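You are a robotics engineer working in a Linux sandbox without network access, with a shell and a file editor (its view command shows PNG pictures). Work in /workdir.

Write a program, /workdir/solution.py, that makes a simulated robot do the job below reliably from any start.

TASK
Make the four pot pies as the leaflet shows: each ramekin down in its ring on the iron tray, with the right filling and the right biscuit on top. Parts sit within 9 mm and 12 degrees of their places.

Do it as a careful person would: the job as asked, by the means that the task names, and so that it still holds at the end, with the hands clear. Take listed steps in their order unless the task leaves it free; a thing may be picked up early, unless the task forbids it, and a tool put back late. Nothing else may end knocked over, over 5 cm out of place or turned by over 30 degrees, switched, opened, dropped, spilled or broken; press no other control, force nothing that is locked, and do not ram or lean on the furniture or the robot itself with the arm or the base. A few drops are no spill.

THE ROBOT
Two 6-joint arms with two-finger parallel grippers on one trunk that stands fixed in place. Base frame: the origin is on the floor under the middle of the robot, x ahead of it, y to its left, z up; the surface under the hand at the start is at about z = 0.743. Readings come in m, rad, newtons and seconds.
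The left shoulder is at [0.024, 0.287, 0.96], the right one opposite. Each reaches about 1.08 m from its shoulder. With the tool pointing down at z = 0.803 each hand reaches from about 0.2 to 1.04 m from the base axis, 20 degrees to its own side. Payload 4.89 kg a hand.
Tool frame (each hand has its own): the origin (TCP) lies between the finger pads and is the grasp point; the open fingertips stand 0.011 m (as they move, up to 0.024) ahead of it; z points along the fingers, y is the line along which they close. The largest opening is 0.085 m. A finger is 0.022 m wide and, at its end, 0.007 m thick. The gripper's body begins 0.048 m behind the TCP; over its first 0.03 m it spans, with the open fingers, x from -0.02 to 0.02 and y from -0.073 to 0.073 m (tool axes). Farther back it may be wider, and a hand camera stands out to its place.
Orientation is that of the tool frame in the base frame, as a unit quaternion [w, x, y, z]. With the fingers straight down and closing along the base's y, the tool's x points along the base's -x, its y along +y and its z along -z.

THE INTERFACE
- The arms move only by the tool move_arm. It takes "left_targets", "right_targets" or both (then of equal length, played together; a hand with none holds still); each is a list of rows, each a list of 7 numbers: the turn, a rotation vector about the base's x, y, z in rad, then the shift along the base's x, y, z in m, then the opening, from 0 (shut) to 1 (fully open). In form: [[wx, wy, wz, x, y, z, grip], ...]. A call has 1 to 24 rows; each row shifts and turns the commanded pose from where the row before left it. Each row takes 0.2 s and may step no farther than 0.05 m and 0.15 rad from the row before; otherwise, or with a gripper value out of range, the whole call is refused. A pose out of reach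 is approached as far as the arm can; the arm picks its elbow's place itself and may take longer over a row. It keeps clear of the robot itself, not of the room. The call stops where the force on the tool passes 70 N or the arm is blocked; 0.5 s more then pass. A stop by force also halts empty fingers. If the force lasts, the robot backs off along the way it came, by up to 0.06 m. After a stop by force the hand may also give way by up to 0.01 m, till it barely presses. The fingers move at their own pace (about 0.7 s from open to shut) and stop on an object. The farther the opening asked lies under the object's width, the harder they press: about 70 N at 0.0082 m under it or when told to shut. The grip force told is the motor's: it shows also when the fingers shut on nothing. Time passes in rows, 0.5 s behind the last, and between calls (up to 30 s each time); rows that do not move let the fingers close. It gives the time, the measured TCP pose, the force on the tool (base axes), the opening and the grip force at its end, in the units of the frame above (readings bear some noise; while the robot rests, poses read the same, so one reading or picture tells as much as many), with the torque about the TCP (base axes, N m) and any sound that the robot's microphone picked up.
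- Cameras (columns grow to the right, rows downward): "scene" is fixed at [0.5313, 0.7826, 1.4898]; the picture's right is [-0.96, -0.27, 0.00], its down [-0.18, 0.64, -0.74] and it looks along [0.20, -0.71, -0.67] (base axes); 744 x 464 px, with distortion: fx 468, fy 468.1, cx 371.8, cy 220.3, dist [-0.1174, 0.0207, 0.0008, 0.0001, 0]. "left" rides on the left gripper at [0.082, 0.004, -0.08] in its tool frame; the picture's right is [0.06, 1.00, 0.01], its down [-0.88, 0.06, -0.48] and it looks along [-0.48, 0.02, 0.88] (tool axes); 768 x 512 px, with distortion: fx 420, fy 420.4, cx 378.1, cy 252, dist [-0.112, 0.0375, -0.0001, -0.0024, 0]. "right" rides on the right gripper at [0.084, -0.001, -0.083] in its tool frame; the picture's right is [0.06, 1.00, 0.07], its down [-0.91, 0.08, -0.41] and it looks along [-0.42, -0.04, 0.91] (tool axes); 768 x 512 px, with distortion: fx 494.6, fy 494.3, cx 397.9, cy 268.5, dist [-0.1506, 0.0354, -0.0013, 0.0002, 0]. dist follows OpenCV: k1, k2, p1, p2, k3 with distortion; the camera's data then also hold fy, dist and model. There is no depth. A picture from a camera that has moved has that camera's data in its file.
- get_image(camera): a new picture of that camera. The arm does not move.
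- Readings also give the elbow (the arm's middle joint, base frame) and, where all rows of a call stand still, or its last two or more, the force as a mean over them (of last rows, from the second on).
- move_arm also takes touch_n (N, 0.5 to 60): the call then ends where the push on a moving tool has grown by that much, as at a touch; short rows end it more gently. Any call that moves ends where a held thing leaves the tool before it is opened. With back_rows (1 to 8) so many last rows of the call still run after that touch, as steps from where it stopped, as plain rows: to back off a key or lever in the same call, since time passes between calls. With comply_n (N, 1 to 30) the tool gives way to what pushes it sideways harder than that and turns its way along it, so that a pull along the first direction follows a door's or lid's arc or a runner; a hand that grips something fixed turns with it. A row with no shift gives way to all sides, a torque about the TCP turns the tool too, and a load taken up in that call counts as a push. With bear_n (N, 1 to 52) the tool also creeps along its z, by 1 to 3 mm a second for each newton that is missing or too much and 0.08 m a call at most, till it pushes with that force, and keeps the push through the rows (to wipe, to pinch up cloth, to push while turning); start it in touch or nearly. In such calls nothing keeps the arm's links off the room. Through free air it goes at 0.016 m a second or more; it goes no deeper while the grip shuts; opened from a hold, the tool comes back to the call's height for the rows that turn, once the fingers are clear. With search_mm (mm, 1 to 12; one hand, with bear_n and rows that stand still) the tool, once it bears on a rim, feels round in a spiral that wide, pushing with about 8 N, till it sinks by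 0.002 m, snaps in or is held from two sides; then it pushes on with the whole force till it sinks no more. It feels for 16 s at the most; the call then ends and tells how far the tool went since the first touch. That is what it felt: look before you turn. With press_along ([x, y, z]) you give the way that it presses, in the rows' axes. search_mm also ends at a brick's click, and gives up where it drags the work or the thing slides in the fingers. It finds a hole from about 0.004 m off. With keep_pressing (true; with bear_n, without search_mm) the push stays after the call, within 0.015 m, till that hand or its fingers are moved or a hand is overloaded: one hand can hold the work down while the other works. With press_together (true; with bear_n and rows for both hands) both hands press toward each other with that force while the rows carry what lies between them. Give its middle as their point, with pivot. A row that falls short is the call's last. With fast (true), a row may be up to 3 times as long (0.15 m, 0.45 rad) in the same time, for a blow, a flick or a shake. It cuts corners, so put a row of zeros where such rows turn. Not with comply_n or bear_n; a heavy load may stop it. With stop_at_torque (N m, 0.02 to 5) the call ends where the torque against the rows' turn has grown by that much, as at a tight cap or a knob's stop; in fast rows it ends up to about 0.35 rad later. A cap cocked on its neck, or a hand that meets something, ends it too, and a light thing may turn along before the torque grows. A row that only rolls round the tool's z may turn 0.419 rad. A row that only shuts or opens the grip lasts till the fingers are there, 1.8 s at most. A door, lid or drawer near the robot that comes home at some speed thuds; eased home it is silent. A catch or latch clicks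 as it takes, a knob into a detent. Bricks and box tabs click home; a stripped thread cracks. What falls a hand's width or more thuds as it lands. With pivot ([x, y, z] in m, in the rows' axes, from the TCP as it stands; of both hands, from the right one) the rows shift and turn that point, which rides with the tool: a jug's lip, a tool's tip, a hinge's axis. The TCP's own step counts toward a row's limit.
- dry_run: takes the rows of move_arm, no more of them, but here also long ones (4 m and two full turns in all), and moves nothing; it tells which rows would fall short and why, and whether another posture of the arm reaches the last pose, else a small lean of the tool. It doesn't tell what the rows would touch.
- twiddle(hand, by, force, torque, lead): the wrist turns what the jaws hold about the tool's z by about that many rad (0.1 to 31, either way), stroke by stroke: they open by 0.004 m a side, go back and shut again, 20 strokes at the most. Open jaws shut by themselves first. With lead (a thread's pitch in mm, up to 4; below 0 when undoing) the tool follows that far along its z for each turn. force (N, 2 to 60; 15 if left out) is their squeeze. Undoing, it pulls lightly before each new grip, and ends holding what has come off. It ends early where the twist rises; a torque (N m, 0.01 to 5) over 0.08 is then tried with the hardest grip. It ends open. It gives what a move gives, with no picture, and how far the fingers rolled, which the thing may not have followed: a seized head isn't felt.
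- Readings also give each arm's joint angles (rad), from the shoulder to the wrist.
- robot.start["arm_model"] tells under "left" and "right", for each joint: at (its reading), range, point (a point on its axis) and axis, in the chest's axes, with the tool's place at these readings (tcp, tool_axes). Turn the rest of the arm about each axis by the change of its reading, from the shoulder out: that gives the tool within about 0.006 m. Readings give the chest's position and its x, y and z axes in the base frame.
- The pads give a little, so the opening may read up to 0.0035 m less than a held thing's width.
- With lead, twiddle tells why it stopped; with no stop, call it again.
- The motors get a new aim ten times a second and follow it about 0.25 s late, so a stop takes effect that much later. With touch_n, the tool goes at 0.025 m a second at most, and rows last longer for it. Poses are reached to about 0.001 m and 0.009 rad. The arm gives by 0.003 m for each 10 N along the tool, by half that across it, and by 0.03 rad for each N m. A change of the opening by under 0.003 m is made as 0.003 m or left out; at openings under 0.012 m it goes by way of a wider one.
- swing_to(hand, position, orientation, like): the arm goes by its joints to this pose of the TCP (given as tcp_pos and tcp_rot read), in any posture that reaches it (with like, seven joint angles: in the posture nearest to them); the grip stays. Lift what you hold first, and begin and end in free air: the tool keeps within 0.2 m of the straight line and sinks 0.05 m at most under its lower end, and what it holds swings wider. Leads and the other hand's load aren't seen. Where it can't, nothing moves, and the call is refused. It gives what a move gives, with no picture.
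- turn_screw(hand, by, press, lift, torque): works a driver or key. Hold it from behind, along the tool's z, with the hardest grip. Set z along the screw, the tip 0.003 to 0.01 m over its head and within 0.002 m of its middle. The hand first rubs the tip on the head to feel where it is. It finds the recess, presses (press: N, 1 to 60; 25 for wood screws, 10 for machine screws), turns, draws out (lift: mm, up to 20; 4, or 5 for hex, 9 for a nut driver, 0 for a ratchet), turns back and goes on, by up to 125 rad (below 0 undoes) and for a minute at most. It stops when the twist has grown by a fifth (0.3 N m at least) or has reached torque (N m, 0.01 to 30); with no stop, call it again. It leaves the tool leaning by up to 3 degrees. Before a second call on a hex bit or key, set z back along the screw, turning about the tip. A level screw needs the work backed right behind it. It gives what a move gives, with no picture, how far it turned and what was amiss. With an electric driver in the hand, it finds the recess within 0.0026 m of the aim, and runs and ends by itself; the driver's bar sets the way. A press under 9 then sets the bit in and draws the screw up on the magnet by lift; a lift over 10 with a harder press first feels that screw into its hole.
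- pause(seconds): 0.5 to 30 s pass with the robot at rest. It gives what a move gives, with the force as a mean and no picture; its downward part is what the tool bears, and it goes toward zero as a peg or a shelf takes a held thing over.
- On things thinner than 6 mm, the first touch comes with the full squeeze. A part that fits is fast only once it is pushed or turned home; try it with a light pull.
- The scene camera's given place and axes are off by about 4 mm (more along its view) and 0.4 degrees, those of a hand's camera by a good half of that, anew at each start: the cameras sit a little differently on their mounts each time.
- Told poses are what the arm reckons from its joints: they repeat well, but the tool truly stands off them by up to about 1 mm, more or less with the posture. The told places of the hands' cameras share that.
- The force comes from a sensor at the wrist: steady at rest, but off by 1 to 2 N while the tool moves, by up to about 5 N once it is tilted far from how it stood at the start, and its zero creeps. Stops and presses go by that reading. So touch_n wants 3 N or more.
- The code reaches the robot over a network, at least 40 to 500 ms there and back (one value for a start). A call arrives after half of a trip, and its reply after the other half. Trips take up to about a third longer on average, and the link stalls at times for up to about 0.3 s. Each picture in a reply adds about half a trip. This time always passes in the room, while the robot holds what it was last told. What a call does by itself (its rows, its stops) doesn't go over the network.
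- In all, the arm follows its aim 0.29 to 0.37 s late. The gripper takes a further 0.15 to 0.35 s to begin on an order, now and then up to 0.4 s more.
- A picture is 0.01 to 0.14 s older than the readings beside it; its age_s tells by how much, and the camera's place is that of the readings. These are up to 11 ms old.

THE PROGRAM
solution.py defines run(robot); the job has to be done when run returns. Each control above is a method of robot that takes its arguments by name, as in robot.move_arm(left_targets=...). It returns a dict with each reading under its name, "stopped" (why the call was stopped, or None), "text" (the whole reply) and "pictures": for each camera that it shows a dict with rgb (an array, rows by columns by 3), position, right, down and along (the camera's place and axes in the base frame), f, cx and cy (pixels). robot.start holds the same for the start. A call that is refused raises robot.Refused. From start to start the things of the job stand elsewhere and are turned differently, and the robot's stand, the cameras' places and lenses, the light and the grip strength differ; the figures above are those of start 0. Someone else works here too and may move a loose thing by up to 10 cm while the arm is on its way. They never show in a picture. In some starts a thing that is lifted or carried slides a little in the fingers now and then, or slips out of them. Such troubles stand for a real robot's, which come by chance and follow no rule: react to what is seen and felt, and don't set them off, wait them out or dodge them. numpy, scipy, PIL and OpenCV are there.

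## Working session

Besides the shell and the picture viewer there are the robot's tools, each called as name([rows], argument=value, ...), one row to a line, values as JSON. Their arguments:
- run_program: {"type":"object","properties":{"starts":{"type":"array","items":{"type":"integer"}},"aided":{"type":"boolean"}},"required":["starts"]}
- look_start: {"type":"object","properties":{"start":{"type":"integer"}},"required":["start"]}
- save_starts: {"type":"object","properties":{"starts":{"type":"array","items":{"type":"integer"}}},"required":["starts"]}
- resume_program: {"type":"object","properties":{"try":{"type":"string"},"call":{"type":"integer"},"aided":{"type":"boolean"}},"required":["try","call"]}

Start 0 reads:
time_s: 0.0
left_tcp_pos: [0.5401, 0.1509, 1.0807]
left_tcp_rot: [0.0, -0.001, 1.0, 0.0]
left_force: [0.0, 0.0, 0.0]
left_wrist_torque: [0.0, 0.0, 0.0]
left_grip_width: 0.0853
left_gripper_force: 0.0
left_joint angles: [0.265, 0.11, 0.0, 1.614, 1.724, 1.571, 0.267]
left_elbow: [0.103, 0.4009, 1.3822]
right_tcp_pos: [0.628, -0.3562, 1.0613]
right_tcp_rot: [0.001, 0.0, 1.0, 0.0]
right_force: [0.0, 0.0, 0.0]
right_wrist_torque: [0.0, 0.0, 0.0]
right_grip_width: 0.0853
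right_gripper_force: 0.0
right_joint angles: [-0.126, 0.166, 0.0, 1.6, 1.768, 1.571, -0.126]
right_elbow: [0.131, -0.4222, 1.379]
chest position: [0.0, -0.0001, 0.96]
chest axes: [[1.0, 0.0005, 0.0], [-0.0005, 1.0, 0.0], [0.0, 0.0, 1.0]]
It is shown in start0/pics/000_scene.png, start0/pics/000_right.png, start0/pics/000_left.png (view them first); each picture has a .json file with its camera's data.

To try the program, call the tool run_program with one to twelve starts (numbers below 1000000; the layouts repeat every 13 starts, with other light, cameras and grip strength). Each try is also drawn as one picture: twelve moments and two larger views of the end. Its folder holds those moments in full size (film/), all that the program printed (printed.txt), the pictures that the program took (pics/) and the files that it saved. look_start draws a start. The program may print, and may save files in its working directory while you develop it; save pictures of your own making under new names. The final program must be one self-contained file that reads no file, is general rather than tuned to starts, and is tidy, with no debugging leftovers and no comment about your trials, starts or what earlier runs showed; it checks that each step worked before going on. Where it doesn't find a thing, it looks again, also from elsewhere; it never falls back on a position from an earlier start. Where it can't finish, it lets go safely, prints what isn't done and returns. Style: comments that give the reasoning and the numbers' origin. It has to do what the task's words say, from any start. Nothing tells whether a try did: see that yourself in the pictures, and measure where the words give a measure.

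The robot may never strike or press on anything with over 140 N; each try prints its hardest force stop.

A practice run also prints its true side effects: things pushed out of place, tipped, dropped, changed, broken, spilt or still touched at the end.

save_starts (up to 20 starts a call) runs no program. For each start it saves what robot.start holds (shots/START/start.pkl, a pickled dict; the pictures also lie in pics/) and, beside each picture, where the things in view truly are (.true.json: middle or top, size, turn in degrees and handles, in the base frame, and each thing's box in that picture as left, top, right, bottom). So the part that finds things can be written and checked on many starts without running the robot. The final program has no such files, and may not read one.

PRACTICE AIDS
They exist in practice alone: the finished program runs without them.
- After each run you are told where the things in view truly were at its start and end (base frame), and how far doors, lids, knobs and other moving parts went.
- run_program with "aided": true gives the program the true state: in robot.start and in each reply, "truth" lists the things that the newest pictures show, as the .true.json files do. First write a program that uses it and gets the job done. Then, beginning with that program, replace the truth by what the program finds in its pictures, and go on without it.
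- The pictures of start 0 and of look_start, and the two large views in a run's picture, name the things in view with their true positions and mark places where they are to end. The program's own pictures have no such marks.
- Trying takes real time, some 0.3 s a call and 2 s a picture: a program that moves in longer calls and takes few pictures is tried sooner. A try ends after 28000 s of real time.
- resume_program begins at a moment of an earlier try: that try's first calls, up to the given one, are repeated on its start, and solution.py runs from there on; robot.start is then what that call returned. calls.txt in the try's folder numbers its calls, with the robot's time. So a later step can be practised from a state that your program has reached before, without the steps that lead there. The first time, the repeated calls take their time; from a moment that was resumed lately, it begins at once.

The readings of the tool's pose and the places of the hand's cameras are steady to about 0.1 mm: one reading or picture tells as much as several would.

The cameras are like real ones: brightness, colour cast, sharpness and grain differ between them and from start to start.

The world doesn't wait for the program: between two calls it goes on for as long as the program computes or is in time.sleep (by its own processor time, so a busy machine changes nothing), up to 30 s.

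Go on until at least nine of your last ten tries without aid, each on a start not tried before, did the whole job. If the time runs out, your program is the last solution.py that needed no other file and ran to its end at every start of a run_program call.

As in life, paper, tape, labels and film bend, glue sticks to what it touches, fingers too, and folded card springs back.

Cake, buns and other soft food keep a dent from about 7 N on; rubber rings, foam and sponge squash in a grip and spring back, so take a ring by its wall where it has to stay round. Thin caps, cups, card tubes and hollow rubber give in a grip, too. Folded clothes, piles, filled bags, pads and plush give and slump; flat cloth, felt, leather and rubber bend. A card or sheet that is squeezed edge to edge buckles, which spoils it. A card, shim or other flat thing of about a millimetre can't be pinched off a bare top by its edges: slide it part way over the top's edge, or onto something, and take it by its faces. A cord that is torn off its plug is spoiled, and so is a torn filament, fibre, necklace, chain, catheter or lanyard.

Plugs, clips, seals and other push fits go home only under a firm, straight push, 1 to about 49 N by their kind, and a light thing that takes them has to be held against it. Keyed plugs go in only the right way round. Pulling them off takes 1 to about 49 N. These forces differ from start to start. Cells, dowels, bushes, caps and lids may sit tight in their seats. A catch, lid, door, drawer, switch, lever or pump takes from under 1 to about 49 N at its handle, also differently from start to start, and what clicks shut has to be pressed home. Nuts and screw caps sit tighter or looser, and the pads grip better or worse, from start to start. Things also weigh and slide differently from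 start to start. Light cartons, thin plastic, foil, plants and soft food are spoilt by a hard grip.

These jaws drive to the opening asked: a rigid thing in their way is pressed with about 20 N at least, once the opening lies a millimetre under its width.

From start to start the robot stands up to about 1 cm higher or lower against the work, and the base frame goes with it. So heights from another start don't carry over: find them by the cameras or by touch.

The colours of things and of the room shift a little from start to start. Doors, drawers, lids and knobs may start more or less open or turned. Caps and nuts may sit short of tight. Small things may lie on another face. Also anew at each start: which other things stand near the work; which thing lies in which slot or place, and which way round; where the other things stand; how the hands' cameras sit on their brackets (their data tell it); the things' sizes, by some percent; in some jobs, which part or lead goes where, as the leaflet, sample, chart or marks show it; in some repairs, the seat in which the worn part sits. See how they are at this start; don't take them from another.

```bash
cd /workdir; ls -laR . | head -50; cat start0/pics/*.json; nproc; free -g
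```

```text
.:
total 16
drwxr-xr-x  4 agent agent 4096 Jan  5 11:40 .
drwxr-xr-x 22 root  root  4096 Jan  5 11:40 ..
drwxr-xr-x  2 agent agent 4096 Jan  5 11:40 pics
drwxr-xr-x  3 agent agent 4096 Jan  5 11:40 start0

./pics:
total 8
drwxr-xr-x 2 agent agent 4096 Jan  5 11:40 .
drwxr-xr-x 4 agent agent 4096 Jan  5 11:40 ..

./start0:
total 12
drwxr-xr-x 3 agent agent 4096 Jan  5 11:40 .
drwxr-xr-x 4 agent agent 4096 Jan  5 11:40 ..
drwxr-xr-x 2 agent agent 4096 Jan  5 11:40 pics

./start0/pics:
total 1484
drwxr-xr-x 2 agent agent   4096 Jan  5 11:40 .
drwxr-xr-x 3 agent agent   4096 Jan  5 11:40 ..
-rw-r--r-- 1 agent agent    275 Jan  1  1970 000_left.json
-rw-r--r-- 1 agent agent 578290 Jan  1  1970 000_left.png
-rw-r--r-- 1 agent agent    279 Jan  1  1970 000_right.json
-rw-r--r-- 1 agent agent 459410 Jan  1  1970 000_right.png
-rw-r--r-- 1 agent agent    277 Jan  1  1970 000_scene.json
-rw-r--r-- 1 agent agent 453808 Jan  1  1970 000_scene.png
{"position": [0.4585, 0.154, 1.1613], "right": [-0.0648, 0.9978, -0.0063], "down": [0.8768, 0.06, 0.4772], "along": [0.4766, 0.0254, -0.8788], "f": 420.0, "cx": 378.1, "cy": 252.0, "fy": 420.4, "dist": [-0.112, 0.0375, -0.0001, -0.0024, 0], "model": "radial", "age_s": 0.044}{"position": [0.544, -0.3574, 1.1443], "right": [-0.0596, 0.9961, -0.0654], "down": [0.9056, 0.0814, 0.4162], "along": [0.4199, -0.0345, -0.9069], "f": 494.6, "cx": 397.9, "cy": 268.5, "fy": 494.3, "dist": [-0.1506, 0.0354, -0.0013, 0.0002, 0], "model": "radial", "age_s": 0.034}{"position": [0.5313, 0.7826, 1.4898], "right": [-0.9625, -0.2713, 0.0], "down": [-0.1817, 0.6448, -0.7424], "along": [0.2014, -0.7146, -0.6699], "f": 468.0, "cx": 371.8, "cy": 220.3, "fy": 468.1, "dist": [-0.1174, 0.0207, 0.0008, 0.0001, 0], "model": "radial", "age_s": 0.033}2
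               total        used        free      shared  buff/cache   available
Mem:               3           0           3           0           0           3
Swap:              0           0           0
```

View /workdir/start0/pics/000_scene.png

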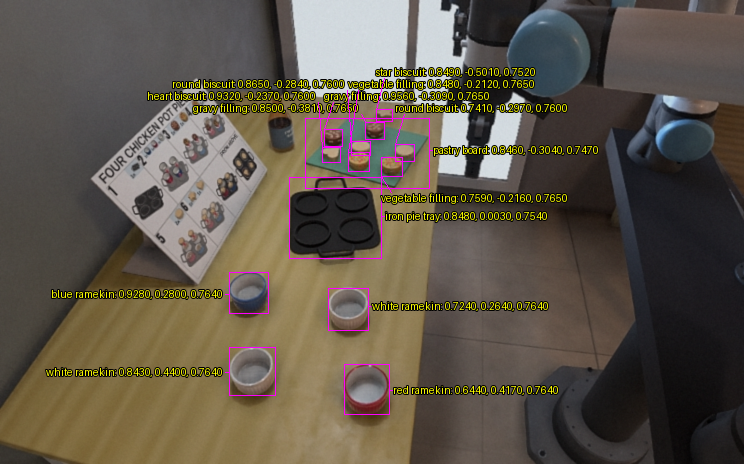

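View /workdir/start0/pics/000_left.png

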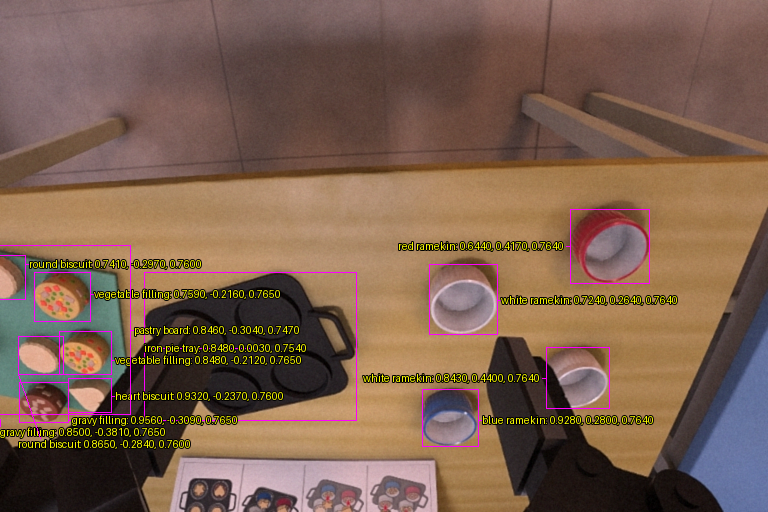

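View /workdir/start0/pics/000_right.png

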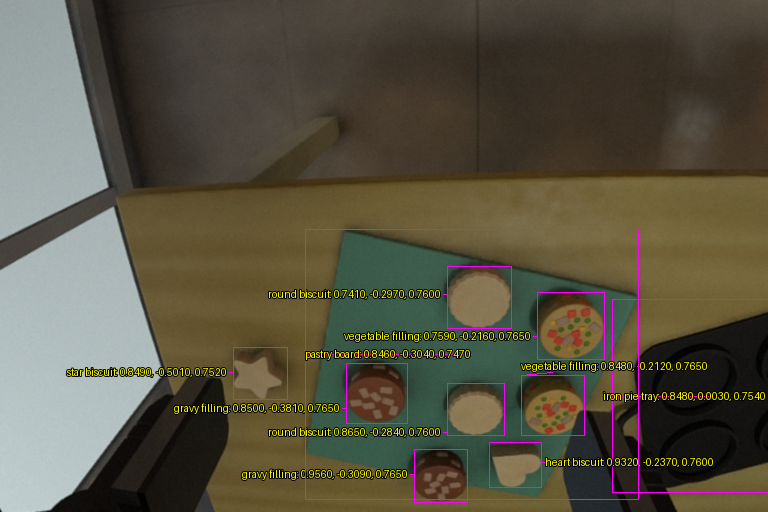

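save_starts(starts=[0,1,2,3,4,5,6,7,8,9,10,11,12,13,14,15,16,17,18,19])

```text
shots/0: start.pkl, pics/000_scene.true.json, pics/000_right.true.json, pics/000_left.true.json
shots/1: start.pkl, pics/000_scene.true.json, pics/000_right.true.json, pics/000_left.true.json
shots/2: start.pkl, pics/000_scene.true.json, pics/000_right.true.json, pics/000_left.true.json
shots/3: start.pkl, pics/000_scene.true.json, pics/000_right.true.json, pics/000_left.true.json
shots/4: start.pkl, pics/000_scene.true.json, pics/000_right.true.json, pics/000_left.true.json
shots/5: start.pkl, pics/000_scene.true.json, pics/000_right.true.json, pics/000_left.true.json
shots/6: start.pkl, pics/000_scene.true.json, pics/000_right.true.json, pics/000_left.true.json
shots/7: start.pkl, pics/000_scene.true.json, pics/000_right.true.json, pics/000_left.true.json
shots/8: start.pkl, pics/000_scene.true.json, pics/000_right.true.json, pics/000_left.true.json
shots/9: start.pkl, pics/000_scene.true.json, pics/000_right.true.json, pics/000_left.true.json
shots/10: start.pkl, pics/000_scene.true.json, pics/000_right.true.json, pics/000_left.true.json
shots/11: start.pkl, pics/000_scene.true.json, pics/000_right.true.json, pics/000_left.true.json
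shots/12: start.pkl, pics/000_scene.true.json, pics/000_right.true.json, pics/000_left.true.json
shots/13: start.pkl, pics/000_scene.true.json, pics/000_right.true.json, pics/000_left.true.json
shots/14: start.pkl, pics/000_scene.true.json, pics/000_right.true.json, pics/000_left.true.json
shots/15: start.pkl, pics/000_scene.true.json, pics/000_right.true.json, pics/000_left.true.json
shots/16: start.pkl, pics/000_scene.true.json, pics/000_right.true.json, pics/000_left.true.json
shots/17: start.pkl, pics/000_scene.true.json, pics/000_right.true.json, pics/000_left.true.json
shots/18: start.pkl, pics/000_scene.true.json, pics/000_right.true.json, pics/000_left.true.json
shots/19: start.pkl, pics/000_scene.true.json, pics/000_right.true.json, pics/000_left.true.json
```

look_start(start=1)

```text
time_s: 0.0
left_tcp_pos: [0.6063, 0.1706, 1.0095]
left_tcp_rot: [0.001, 0.0, 1.0, 0.0]
left_force: [0.0, 0.0, 0.0]
left_wrist_torque: [0.0, 0.0, 0.0]
left_grip_width: 0.0851
left_gripper_force: 0.1
left_joint angles: [0.204, 0.265, 0.0, 1.613, 1.88, 1.571, 0.204]
left_elbow: [0.1679, 0.391, 1.3699]
right_tcp_pos: [0.5906, -0.3509, 1.0193]
right_tcp_rot: [0.0, 0.0, 1.0, 0.0]
right_force: [0.0, 0.0, 0.0]
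right_wrist_torque: [0.0, 0.0, 0.0]
right_grip_width: 0.0851
right_gripper_force: 0.0
right_joint angles: [-0.124, 0.106, 0.0, 1.78, 1.887, 1.571, -0.124]
right_elbow: [0.105, -0.419, 1.3832]
chest position: [0.0001, -0.0001, 0.9599]
chest axes: [[1.0, 0.0003, 0.0], [-0.0003, 1.0, 0.0], [0.0, 0.0, 1.0]]
pictures: runs/002_start1/pics/000_scene.png, runs/002_start1/pics/000_right.png, runs/002_start1/pics/000_left.png
```

```bash
cd /workdir; ls shots/0 shots/0/pics; cat shots/0/pics/000_scene.true.json; python3 -c "
import pickle
d=pickle.load(open('shots/0/start.pkl','rb'))
for k,v in d.items():
    if k!='pictures': print(k, v)
for k,v in d['pictures'].items():
    print(k, {a:(b if a!='rgb' else b.shape) for a,b in v.items()})
"; python3 -c "import cv2, scipy, numpy, sys; print(cv2.__version__, scipy.__version__, numpy.__version__, sys.version)"; pip list 2>/dev/null
```

```text
shots/0:
pics
start.pkl

shots/0/pics:
000_left.json
000_left.png
000_left.true.json
000_right.json
000_right.png
000_right.true.json
000_scene.json
000_scene.png
000_scene.true.json
{"time_s": 0.0, "things": [{"name": "iron pie tray", "centre": [0.848, 0.003, 0.754], "size": [0.291, 0.209, 0.026], "yaw": -68.0, "tilt": 0, "foot_top_z": [0.741, 0.767], "box": [289, 177, 381, 258]}, {"name": "white ramekin", "centre": [0.724, 0.264, 0.764], "size": [0.074, 0.074, 0.041], "yaw": -20.0, "tilt": 0, "foot_top_z": [0.743, 0.784], "box": [328, 288, 368, 330]}, {"name": "white ramekin", "centre": [0.843, 0.44, 0.764], "size": [0.074, 0.074, 0.041], "yaw": -124.0, "tilt": 0, "foot_top_z": [0.743, 0.784], "box": [229, 347, 275, 395]}, {"name": "red ramekin", "centre": [0.644, 0.417, 0.764], "size": [0.074, 0.074, 0.041], "yaw": -72.0, "tilt": 0, "foot_top_z": [0.743, 0.784], "box": [344, 364, 389, 414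]}, {"name": "blue ramekin", "centre": [0.928, 0.28, 0.764], "size": [0.074, 0.074, 0.041], "yaw": -74.0, "tilt": 0, "foot_top_z": [0.743, 0.784], "box": [229, 272, 268, 313]}, {"name": "vegetable filling", "centre": [0.759, -0.216, 0.765], "size": [0.055, 0.055, 0.027], "yaw": 69.0, "tilt": 0, "foot_top_z": [0.751, 0.778], "box": [381, 157, 402, 176]}, {"name": "gravy filling", "centre": [0.85, -0.381, 0.765], "size": [0.055, 0.055, 0.027], "yaw": 179.0, "tilt": 0, "foot_top_z": [0.751, 0.778], "box": [365, 122, 384, 139]}, {"name": "gravy filling", "centre": [0.956, -0.309, 0.765], "size": [0.055, 0.055, 0.027], "yaw": -94.0, "tilt": 0, "foot_top_z": [0.751, 0.778], "box": [324, 129, 342, 146]}, {"name": "vegetable filling", "centre": [0.848, -0.212, 0.765], "size": [0.055, 0.055, 0.027], "yaw": -95.0, "tilt": 0, "foot_top_z": [0.751, 0.778], "box": [348, 152, 369, 171]}, {"name": "round biscuit", "centre": [0.865, -0.284, 0.76], "size": [0.054, 0.054, 0.019], "yaw": -43.0, "tilt": 0, "foot_top_z": [0.751, 0.77], "box": [351, 141, 370, 155]}, {"name": "round biscuit", "centre": [0.741, -0.297, 0.76], "size": [0.054, 0.054, 0.019], "yaw": 149.0, "tilt": 0, "foot_top_z": [0.751, 0.77], "box": [395, 144, 414, 161]}, {"name": "heart biscuit", "centre": [0.932, -0.237, 0.76], "size": [0.053, 0.051, 0.019], "yaw": -29.0, "tilt": 0, "foot_top_z": [0.751, 0.77], "box": [322, 147, 340, 162]}, {"name": "star biscuit", "centre": [0.849, -0.501, 0.752], "size": [0.054, 0.051, 0.019], "yaw": 67.0, "tilt": 0, "foot_top_z": [0.743, 0.761], "box": [376, 109, 392, 121]}, {"name": "pastry board", "centre": [0.846, -0.304, 0.747], "size": [0.269, 0.269, 0.008], "yaw": -98.0, "tilt": 0, "foot_top_z": [0.743, 0.751], "box": [305, 118, 429, 188]}]}stopped None
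text time_s: 0.0
left_tcp_pos: [0.5401, 0.1509, 1.0807]
left_tcp_rot: [0.0, -0.001, 1.0, 0.0]
left_force: [0.0, 0.0, 0.0]
left_wrist_torque: [0.0, 0.0, 0.0]
left_grip_width: 0.0853
left_gripper_force: 0.0
left_joint angles: [0.265, 0.11, 0.0, 1.614, 1.724, 1.571, 0.267]
left_elbow: [0.103, 0.4009, 1.3822]
right_tcp_pos: [0.628, -0.3562, 1.0613]
right_tcp_rot: [0.001, 0.0, 1.0, 0.0]
right_force: [0.0, 0.0, 0.0]
right_wrist_torque: [0.0, 0.0, 0.0]
right_grip_width: 0.0853
right_gripper_force: 0.0
right_joint angles: [-0.126, 0.166, 0.0, 1.6, 1.768, 1.571, -0.126]
right_elbow: [0.131, -0.4222, 1.379]
chest position: [0.0, -0.0001, 0.96]
chest axes: [[1.0, 0.0005, 0.0], [-0.0005, 1.0, 0.0], [0.0, 0.0, 1.0]]
time_s 0.0
left_tcp_pos [0.5401, 0.1509, 1.0807]
left_tcp_rot [0.0, -0.001, 1.0, 0.0]
left_force [0.0, 0.0, 0.0]
left_wrist_torque [0.0, 0.0, 0.0]
left_grip_width 0.0853
left_gripper_force 0.0
left_joint angles [0.265, 0.11, 0.0, 1.614, 1.724, 1.571, 0.267]
left_elbow [0.103, 0.4009, 1.3822]
right_tcp_pos [0.628, -0.3562, 1.0613]
right_tcp_rot [0.001, 0.0, 1.0, 0.0]
right_force [0.0, 0.0, 0.0]
right_wrist_torque [0.0, 0.0, 0.0]
right_grip_width 0.0853
right_gripper_force 0.0
right_joint angles [-0.126, 0.166, 0.0, 1.6, 1.768, 1.571, -0.126]
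right_elbow [0.131, -0.4222, 1.379]
chest position [0.0, -0.0001, 0.96]
chest axes [[1.0, 0.0005, 0.0], [-0.0005, 1.0, 0.0], [0.0, 0.0, 1.0]]
arm_model {'left': {'at': [0.26529, 0.10996, 0.0, 1.61391, 1.72351, 1.5708, 0.26634], 'range': [[-2.96706, 2.96706], [-1.65806, 1.95477], [0.0, 0.0], [0.03491, 2.86234], [-1.15192, 4.76475], [-2.96706, 2.96706], [-3.05433, 3.05433]], 'point': [[0.06, 0.42, 0.0], [0.0238, 0.2868, 0.0], [0.0238, 0.2868, 0.0], [0.1032, 0.401, 0.4224], [0.477, 0.2995, 0.3627], [0.4437, 0.1769, 0.3627], [0.5402, 0.1507, 0.2627]], 'axis': [[0.0, 0.0, -1.0], [0.2621, 0.965, 0.0], [0.0, 0.0, 0.0], [0.2621, 0.965, 0.0], [-0.2621, -0.965, 0.0], [0.965, -0.2621, -0.0002], [0.0002, 0.0, 1.0]], 'slides': [False, False, False, False, False, False, False], 'tcp': [0.5402, 0.1507, 0.1206], 'tool_axes': [[-1.0, -0.001, 0.0002], [-0.001, 1.0, 0.0], [-0.0002, 0.0, -1.0]]}, 'right': {'at': [-0.12549, 0.16598, 0.0, 1.59977, 1.76749, 1.57062, -0.12549], 'range': [[-2.96706, 2.96706], [-1.65806, 1.95477], [0.0, 0.0], [0.03491, 2.86234], [-1.15192, 4.76475], [-2.96706, 2.96706], [-3.05433, 3.05433]], 'point': [[0.06, -0.42, 0.0], [0.0773, -0.2831, 0.0], [0.0773, -0.2831, 0.0], [0.1305, -0.4218, 0.4192], [0.5121, -0.47, 0.3432], [0.528, -0.344, 0.3432], [0.6274, -0.3565, 0.2434]], 'axis': [[0.0, 0.0, 1.0], [0.1252, 0.9921, 0.0], [0.0, 0.0, 0.0], [0.1252, 0.9921, 0.0], [-0.1252, -0.9921, 0.0], [-0.9921, 0.1252, -0.0017], [0.0017, 0.0, -1.0]], 'slides': [False, False, False, False, False, False, False], 'tcp': [0.6276, -0.3565, 0.1014], 'tool_axes': [[-1.0, 0.0, -0.0017], [0.0, 1.0, 0.0], [0.0017, 0.0, -1.0]]}}
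scene {'position': array([0.5313, 0.7826, 1.4898]), 'right': array([-0.9625, -0.2713,  0.    ]), 'down': array([-0.1817,  0.6448, -0.7424]), 'along': array([ 0.2014, -0.7146, -0.6699]), 'f': 468.0, 'cx': 371.8, 'cy': 220.3, 'fy': 468.1, 'dist': array([-1.174e-01,  2.070e-02,  8.000e-04,  1.000e-04,  0.000e+00]), 'model': 'radial', 'age_s': 0.033, 'rgb': (464, 744, 3)}
right {'position': array([ 0.544 , -0.3574,  1.1443]), 'right': array([-0.0596,  0.9961, -0.0654]), 'down': array([0.9056, 0.0814, 0.4162]), 'along': array([ 0.4199, -0.0345, -0.9069]), 'f': 494.6, 'cx': 397.9, 'cy': 268.5, 'fy': 494.3, 'dist': array([-0.1506,  0.0354, -0.0013,  0.0002,  0.    ]), 'model': 'radial', 'age_s': 0.034, 'rgb': (512, 768, 3)}
left {'position': array([0.4585, 0.154 , 1.1613]), 'right': array([-0.0648,  0.9978, -0.0063]), 'down': array([0.8768, 0.06  , 0.4772]), 'along': array([ 0.4766,  0.0254, -0.8788]), 'f': 420.0, 'cx': 378.1, 'cy': 252.0, 'fy': 420.4, 'dist': array([-1.12e-01,  3.75e-02, -1.00e-04, -2.40e-03,  0.00e+00]), 'model': 'radial', 'age_s': 0.044, 'rgb': (512, 768, 3)}
4.12.0 1.16.1 2.3.5 3.13.15 (main, Aug  5 2026, 12:25:43) [GCC 15.3.0]
```

View /workdir/runs/002_start1/pics/000_scene.png

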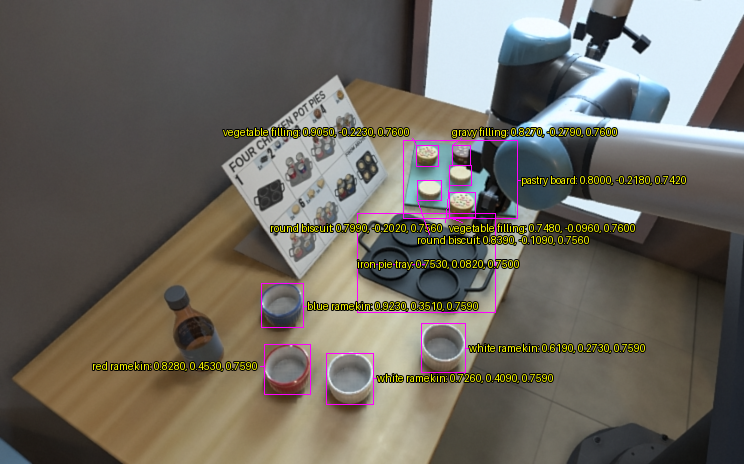

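```bash
cd /workdir; mkdir -p dev view; cat > dev/mont.py <<'E'
import pickle, cv2, numpy as np, sys, json
def mont(ims, cols):
    h=max(i.shape[0] for i in ims); w=max(i.shape[1] for i in ims)
    rows=(len(ims)+cols-1)//cols
    M=np.zeros((rows*h,cols*w,3),np.uint8)
    for k,i in enumerate(ims):
        M[(k//cols)*h:(k//cols)*h+i.shape[0],(k%cols)*w:(k%cols)*w+i.shape[1]]=i
    return M
if __name__=='__main__':
    for cam in ['scene','left','right']:
        for part,rg in enumerate([range(0,6),range(6,12),range(12,18)]):
            ims=[]
            for s in rg:
                d=pickle.load(open(f'shots/{s}/start.pkl','rb'))
                im=d['pictures'][cam]['rgb'][:,:,::-1].copy()
                cv2.putText(im,str(s),(5,25),0,1,(0,255,255),2)
                ims.append(im)
            cv2.imwrite(f'view/m_{cam}_{part}.png',mont(ims,2))
E
python3 dev/mont.py
python3 - <<'E'
import json,pickle
for s in range(20):
    T={}
    for c in ['scene','left','right']:
        for t in json.load(open(f'/workdir/shots/{s}/pics/000_{c}.true.json'))['things']:
            T[(t['name'],tuple(t['centre']))]=t
    d=pickle.load(open(f'/workdir/shots/{s}/start.pkl','rb'))
    print('==',s,d['left_tcp_pos'],d['right_tcp_pos'],d['pictures']['scene']['position'], [d['pictures'][c]['f'] for c in ['scene','left','right']])
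    if s in (0,1,2,3,4,5,13,14):
      for t in T.values(): print('  ',t['name'],t['centre'],t['size'],t['yaw'],t['tilt'],t['foot_top_z'])
E
```

```text
== 0 [0.5401, 0.1509, 1.0807] [0.628, -0.3562, 1.0613] [0.5313 0.7826 1.4898] [468.0, 420.0, 494.6]
   iron pie tray [0.848, 0.003, 0.754] [0.291, 0.209, 0.026] -68.0 0 [0.741, 0.767]
   white ramekin [0.724, 0.264, 0.764] [0.074, 0.074, 0.041] -20.0 0 [0.743, 0.784]
   white ramekin [0.843, 0.44, 0.764] [0.074, 0.074, 0.041] -124.0 0 [0.743, 0.784]
   red ramekin [0.644, 0.417, 0.764] [0.074, 0.074, 0.041] -72.0 0 [0.743, 0.784]
   blue ramekin [0.928, 0.28, 0.764] [0.074, 0.074, 0.041] -74.0 0 [0.743, 0.784]
   vegetable filling [0.759, -0.216, 0.765] [0.055, 0.055, 0.027] 69.0 0 [0.751, 0.778]
   gravy filling [0.85, -0.381, 0.765] [0.055, 0.055, 0.027] 179.0 0 [0.751, 0.778]
   gravy filling [0.956, -0.309, 0.765] [0.055, 0.055, 0.027] -94.0 0 [0.751, 0.778]
   vegetable filling [0.848, -0.212, 0.765] [0.055, 0.055, 0.027] -95.0 0 [0.751, 0.778]
   round biscuit [0.865, -0.284, 0.76] [0.054, 0.054, 0.019] -43.0 0 [0.751, 0.77]
   round biscuit [0.741, -0.297, 0.76] [0.054, 0.054, 0.019] 149.0 0 [0.751, 0.77]
   heart biscuit [0.932, -0.237, 0.76] [0.053, 0.051, 0.019] -29.0 0 [0.751, 0.77]
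   star biscuit [0.849, -0.501, 0.752] [0.054, 0.051, 0.019] 67.0 0 [0.743, 0.761]
   pastry board [0.846, -0.304, 0.747] [0.269, 0.269, 0.008] -98.0 0 [0.743, 0.751]
== 1 [0.6063, 0.1706, 1.0095] [0.5906, -0.3509, 1.0193] [0.4811 0.7218 1.5231] [478.6, 435.7, 474.3]
   iron pie tray [0.753, 0.082, 0.75] [0.304, 0.218, 0.027] -177.0 0 [0.736, 0.763]
   white ramekin [0.619, 0.273, 0.759] [0.078, 0.078, 0.043] -110.0 0 [0.738, 0.781]
   white ramekin [0.726, 0.409, 0.759] [0.078, 0.078, 0.043] 36.0 0 [0.738, 0.781]
   red ramekin [0.828, 0.453, 0.759] [0.078, 0.078, 0.043] -174.0 0 [0.738, 0.781]
   blue ramekin [0.923, 0.351, 0.759] [0.078, 0.078, 0.043] 164.0 0 [0.738, 0.781]
   gravy filling [0.678, -0.153, 0.76] [0.058, 0.058, 0.029] 3.0 0 [0.746, 0.775]
   gravy filling [0.827, -0.279, 0.76] [0.058, 0.058, 0.029] -139.0 0 [0.746, 0.775]
   vegetable filling [0.905, -0.223, 0.76] [0.058, 0.058, 0.029] -51.0 0 [0.746, 0.775]
   vegetable filling [0.748, -0.096, 0.76] [0.058, 0.058, 0.029] -48.0 0 [0.746, 0.775]
   round biscuit [0.799, -0.202, 0.756] [0.056, 0.056, 0.019] -85.0 0 [0.746, 0.766]
   round biscuit [0.839, -0.109, 0.756] [0.056, 0.056, 0.019] 2.0 0 [0.746, 0.766]
   heart biscuit [0.712, -0.251, 0.756] [0.056, 0.053, 0.019] 103.0 0 [0.746, 0.766]
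   star biscuit [0.793, -0.468, 0.747] [0.056, 0.054, 0.019] -109.0 0 [0.738, 0.757]
   coarse salt jar [0.634, -0.372, 0.793] [0.048, 0.048, 0.109] 99.0 0 [0.738, 0.847]
   pastry board [0.8, -0.218, 0.742] [0.269, 0.269, 0.008] -68.0 0 [0.738, 0.746]
== 2 [0.5572, 0.0614, 1.0437] [0.6095, -0.4514, 1.0081] [0.3545 0.9329 1.5954] [593.9, 419.7, 474.3]
   iron pie tray [0.829, -0.036, 0.744] [0.299, 0.215, 0.027] -176.0 0 [0.73, 0.757]
   white ramekin [0.696, 0.276, 0.753] [0.076, 0.076, 0.042] -127.0 0 [0.732, 0.774]
   white ramekin [0.764, 0.169, 0.753] [0.076, 0.076, 0.042] 39.0 0 [0.732, 0.774]
   red ramekin [1.055, 0.161, 0.753] [0.076, 0.076, 0.042] -121.0 0 [0.732, 0.774]
   blue ramekin [0.971, 0.289, 0.753] [0.076, 0.076, 0.042] 35.0 0 [0.732, 0.774]
   gravy filling [0.771, -0.428, 0.754] [0.057, 0.057, 0.028] -85.0 0 [0.74, 0.768]
   vegetable filling [0.757, -0.507, 0.754] [0.057, 0.057, 0.028] -179.0 0 [0.74, 0.768]
   vegetable filling [0.882, -0.376, 0.754] [0.057, 0.057, 0.028] 33.0 0 [0.74, 0.768]
   gravy filling [0.667, -0.334, 0.754] [0.057, 0.057, 0.028] -161.0 0 [0.74, 0.768]
   round biscuit [0.749, -0.341, 0.749] [0.055, 0.055, 0.019] 18.0 0 [0.74, 0.759]
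   round biscuit [0.681, -0.427, 0.749] [0.055, 0.055, 0.019] -166.0 0 [0.74, 0.759]
   heart biscuit [0.852, -0.295, 0.749] [0.055, 0.052, 0.019] -163.0 0 [0.74, 0.759]
   star biscuit [0.635, -0.557, 0.748] [0.055, 0.053, 0.019] -122.0 12 [0.73, 0.765]
   pastry board [0.764, -0.412, 0.736] [0.287, 0.287, 0.008] -81.0 0 [0.732, 0.74]
== 3 [0.6302, 0.3226, 1.0014] [0.6802, -0.357, 1.0078] [0.5719 0.9064 1.2578] [503.3, 434.0, 454.5]
   iron pie tray [0.828, 0.102, 0.748] [0.287, 0.206, 0.026] -82.0 0 [0.735, 0.76]
   white ramekin [0.673, 0.303, 0.757] [0.073, 0.073, 0.041] -3.0 0 [0.736, 0.777]
   white ramekin [0.874, 0.334, 0.757] [0.073, 0.073, 0.041] 15.0 0 [0.736, 0.777]
   red ramekin [0.883, 0.468, 0.757] [0.073, 0.073, 0.041] 177.0 0 [0.736, 0.777]
   blue ramekin [0.656, 0.438, 0.757] [0.073, 0.073, 0.041] 142.0 0 [0.736, 0.777]
   vegetable filling [0.73, -0.132, 0.757] [0.054, 0.054, 0.027] -19.0 0 [0.744, 0.771]
   vegetable filling [0.808, -0.243, 0.757] [0.054, 0.054, 0.027] 172.0 0 [0.744, 0.771]
   gravy filling [1.019, -0.2, 0.75] [0.054, 0.054, 0.027] 50.0 0 [0.736, 0.763]
   gravy filling [0.93, -0.147, 0.757] [0.054, 0.054, 0.027] -142.0 0 [0.744, 0.771]
   round biscuit [0.836, -0.131, 0.753] [0.053, 0.053, 0.018] -143.0 0 [0.744, 0.762]
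   round biscuit [0.83, -0.319, 0.753] [0.053, 0.053, 0.018] 33.0 0 [0.744, 0.762]
   heart biscuit [0.734, -0.199, 0.753] [0.052, 0.05, 0.018] 4.0 0 [0.744, 0.762]
   star biscuit [0.852, -0.427, 0.746] [0.053, 0.051, 0.018] -85.0 0 [0.736, 0.755]
   pastry board [0.813, -0.232, 0.74] [0.264, 0.264, 0.008] -101.0 0 [0.736, 0.744]
   square onion jar [0.656, -0.047, 0.789] [0.043, 0.043, 0.106] -110.0 0 [0.736, 0.842]
== 4 [0.5465, 0.1245, 1.058] [0.6676, -0.3496, 1.0713] [0.3785 0.7349 1.5343] [466.8, 446.7, 402.8]
   iron pie tray [0.722, 0.093, 0.754] [0.29, 0.208, 0.026] 93.0 0 [0.741, 0.767]
   white ramekin [0.641, 0.327, 0.763] [0.074, 0.074, 0.041] -66.0 0 [0.742, 0.783]
   white ramekin [0.777, 0.322, 0.763] [0.074, 0.074, 0.041] -160.0 0 [0.742, 0.783]
   red ramekin [0.942, 0.446, 0.763] [0.074, 0.074, 0.041] -101.0 0 [0.742, 0.783]
   blue ramekin [0.779, 0.501, 0.763] [0.074, 0.074, 0.041] 30.0 0 [0.742, 0.783]
   gravy filling [0.786, -0.174, 0.764] [0.055, 0.055, 0.027] 14.0 0 [0.75, 0.777]
   gravy filling [0.946, -0.281, 0.764] [0.055, 0.055, 0.027] 101.0 0 [0.75, 0.777]
   vegetable filling [0.82, -0.329, 0.764] [0.055, 0.055, 0.027] -66.0 0 [0.75, 0.777]
   vegetable filling [0.683, -0.2, 0.764] [0.055, 0.055, 0.027] -84.0 0 [0.75, 0.777]
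   round biscuit [0.8, -0.263, 0.759] [0.053, 0.053, 0.018] 60.0 0 [0.75, 0.769]
   round biscuit [0.863, -0.147, 0.759] [0.053, 0.053, 0.018] 29.0 0 [0.75, 0.769]
   heart biscuit [0.702, -0.286, 0.759] [0.053, 0.051, 0.018] -116.0 0 [0.75, 0.769]
   star biscuit [0.741, -0.458, 0.752] [0.054, 0.051, 0.018] -7.0 0 [0.742, 0.761]
   pastry board [0.814, -0.248, 0.746] [0.29, 0.29, 0.008] -77.0 0 [0.742, 0.75]
   soup can [0.973, -0.47, 0.816] [0.078, 0.078, 0.148] 40.0 0 [0.742, 0.89]
== 5 [0.5984, 0.2584, 1.0025] [0.6529, -0.309, 1.0686] [ 0.6076 -0.6757  1.9535] [599.9, 422.1, 476.3]
   iron pie tray [0.768, 0.071, 0.744] [0.279, 0.2, 0.025] -176.0 0 [0.732, 0.756]
   white ramekin [0.65, 0.286, 0.753] [0.071, 0.071, 0.04] -41.0 0 [0.733, 0.773]
   white ramekin [0.761, 0.444, 0.753] [0.071, 0.071, 0.04] -82.0 0 [0.733, 0.773]
   red ramekin [0.854, 0.291, 0.753] [0.071, 0.071, 0.04] 94.0 0 [0.733, 0.773]
   blue ramekin [0.899, 0.505, 0.753] [0.071, 0.071, 0.04] -90.0 0 [0.733, 0.773]
   gravy filling [0.751, -0.301, 0.754] [0.053, 0.053, 0.026] -10.0 0 [0.741, 0.767]
   gravy filling [0.882, -0.314, 0.754] [0.053, 0.053, 0.026] -68.0 0 [0.741, 0.767]
   vegetable filling [0.695, -0.215, 0.754] [0.053, 0.053, 0.026] -155.0 0 [0.741, 0.767]
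   vegetable filling [0.969, -0.282, 0.754] [0.053, 0.053, 0.026] -76.0 0 [0.741, 0.767]
   round biscuit [0.791, -0.157, 0.75] [0.051, 0.051, 0.018] -63.0 0 [0.741, 0.759]
   round biscuit [0.882, -0.158, 0.75] [0.051, 0.051, 0.018] -44.0 0 [0.741, 0.759]
   heart biscuit [0.825, -0.222, 0.75] [0.051, 0.049, 0.018] 28.0 0 [0.741, 0.759]
   star biscuit [0.672, -0.288, 0.742] [0.052, 0.049, 0.018] -93.0 0 [0.733, 0.751]
   pastry board [0.836, -0.247, 0.737] [0.274, 0.274, 0.008] -67.0 0 [0.733, 0.741]
== 6 [0.5086, 0.2366, 1.0663] [0.6562, -0.2614, 0.996] [0.2554 0.7228 2.0373] [547.7, 496.8, 439.3]
== 7 [0.6305, 0.2285, 1.0745] [0.5376, -0.2517, 1.0092] [0.5792 0.8172 1.5188] [430.4, 474.5, 460.1]
== 8 [0.5895, 0.1263, 1.0494] [0.6748, -0.4076, 1.0678] [ 0.7101 -0.6827  1.6055] [417.0, 475.6, 456.9]
== 9 [0.5937, 0.1189, 0.9772] [0.5866, -0.3741, 1.0749] [0.7422 0.6994 1.5139] [452.6, 472.0, 461.6]
== 10 [0.5748, 0.1675, 1.0292] [0.7039, -0.3457, 1.0443] [ 0.8134 -0.7925  1.4394] [413.6, 491.3, 483.9]
== 11 [0.6896, 0.2269, 0.975] [0.6237, -0.2413, 1.0186] [0.5333 0.2698 1.8335] [418.5, 436.3, 457.1]
== 12 [0.5563, 0.067, 1.0323] [0.5405, -0.4303, 1.0764] [0.5599 0.7072 1.4751] [422.0, 399.3, 462.3]
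== 13 [0.5445, 0.1311, 1.0358] [0.5947, -0.4499, 1.0261] [0.4807 0.5474 1.7108] [399.3, 421.5, 468.9]
   iron pie tray [0.848, 0.003, 0.754] [0.291, 0.209, 0.026] -68.0 0 [0.741, 0.767]
   white ramekin [0.724, 0.264, 0.764] [0.074, 0.074, 0.041] -20.0 0 [0.743, 0.784]
   white ramekin [0.843, 0.44, 0.764] [0.074, 0.074, 0.041] -124.0 0 [0.743, 0.784]
   red ramekin [0.644, 0.417, 0.764] [0.074, 0.074, 0.041] -72.0 0 [0.743, 0.784]
   blue ramekin [0.928, 0.28, 0.764] [0.074, 0.074, 0.041] -74.0 0 [0.743, 0.784]
   vegetable filling [0.759, -0.216, 0.765] [0.055, 0.055, 0.027] 69.0 0 [0.751, 0.778]
   gravy filling [0.85, -0.381, 0.765] [0.055, 0.055, 0.027] 179.0 0 [0.751, 0.778]
   gravy filling [0.956, -0.309, 0.765] [0.055, 0.055, 0.027] -94.0 0 [0.751, 0.778]
   vegetable filling [0.848, -0.212, 0.765] [0.055, 0.055, 0.027] -95.0 0 [0.751, 0.778]
   round biscuit [0.865, -0.284, 0.76] [0.054, 0.054, 0.019] -43.0 0 [0.751, 0.77]
   round biscuit [0.741, -0.297, 0.76] [0.054, 0.054, 0.019] 149.0 0 [0.751, 0.77]
   heart biscuit [0.932, -0.237, 0.76] [0.053, 0.051, 0.019] -29.0 0 [0.751, 0.77]
   star biscuit [0.849, -0.501, 0.752] [0.054, 0.051, 0.019] 67.0 0 [0.743, 0.761]
   pastry board [0.846, -0.304, 0.747] [0.269, 0.269, 0.008] -98.0 0 [0.743, 0.751]
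== 14 [0.6241, 0.2848, 1.0279] [0.6329, -0.3148, 1.0665] [ 0.235  -0.7712  1.2709] [545.0, 493.0, 472.6]
   iron pie tray [0.753, 0.082, 0.75] [0.304, 0.218, 0.027] -177.0 0 [0.736, 0.763]
   white ramekin [0.619, 0.273, 0.759] [0.078, 0.078, 0.043] -110.0 0 [0.738, 0.781]
   white ramekin [0.726, 0.409, 0.759] [0.078, 0.078, 0.043] 36.0 0 [0.738, 0.781]
   red ramekin [0.828, 0.453, 0.759] [0.078, 0.078, 0.043] -174.0 0 [0.738, 0.781]
   blue ramekin [0.923, 0.351, 0.759] [0.078, 0.078, 0.043] 164.0 0 [0.738, 0.781]
   gravy filling [0.678, -0.153, 0.76] [0.058, 0.058, 0.029] 3.0 0 [0.746, 0.775]
   gravy filling [0.827, -0.279, 0.76] [0.058, 0.058, 0.029] -139.0 0 [0.746, 0.775]
   vegetable filling [0.905, -0.223, 0.76] [0.058, 0.058, 0.029] -51.0 0 [0.746, 0.775]
   vegetable filling [0.748, -0.096, 0.76] [0.058, 0.058, 0.029] -48.0 0 [0.746, 0.775]
   round biscuit [0.799, -0.202, 0.756] [0.056, 0.056, 0.019] -85.0 0 [0.746, 0.766]
   round biscuit [0.839, -0.109, 0.756] [0.056, 0.056, 0.019] 2.0 0 [0.746, 0.766]
   heart biscuit [0.712, -0.251, 0.756] [0.056, 0.053, 0.019] 103.0 0 [0.746, 0.766]
   star biscuit [0.793, -0.468, 0.747] [0.056, 0.054, 0.019] -109.0 0 [0.738, 0.757]
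   coarse salt jar [0.634, -0.372, 0.793] [0.048, 0.048, 0.109] 99.0 0 [0.738, 0.847]
   pastry board [0.8, -0.218, 0.742] [0.269, 0.269, 0.008] -68.0 0 [0.738, 0.746]
== 15 [0.6458, 0.0274, 0.9715] [0.5033, -0.4803, 0.9967] [ 0.2895 -0.9493  1.8335] [532.0, 481.8, 391.4]
== 16 [0.6564, 0.2007, 1.0074] [0.5204, -0.2088, 1.0153] [ 1.000e-04 -9.199e-01  2.143e+00] [582.2, 497.8, 472.2]
== 17 [0.5318, 0.1773, 1.0798] [0.5278, -0.3125, 1.0656] [ 0.3558 -0.5183  1.6642] [396.4, 408.9, 468.0]
== 18 [0.7082, 0.3098, 1.0302] [0.6877, -0.3677, 1.0653] [0.3531 0.798  1.371 ] [593.9, 434.7, 379.4]
== 19 [0.5084, 0.2355, 1.0665] [0.6722, -0.3771, 1.0588] [0.0509 0.5768 2.0106] [605.9, 486.8, 515.4]
```

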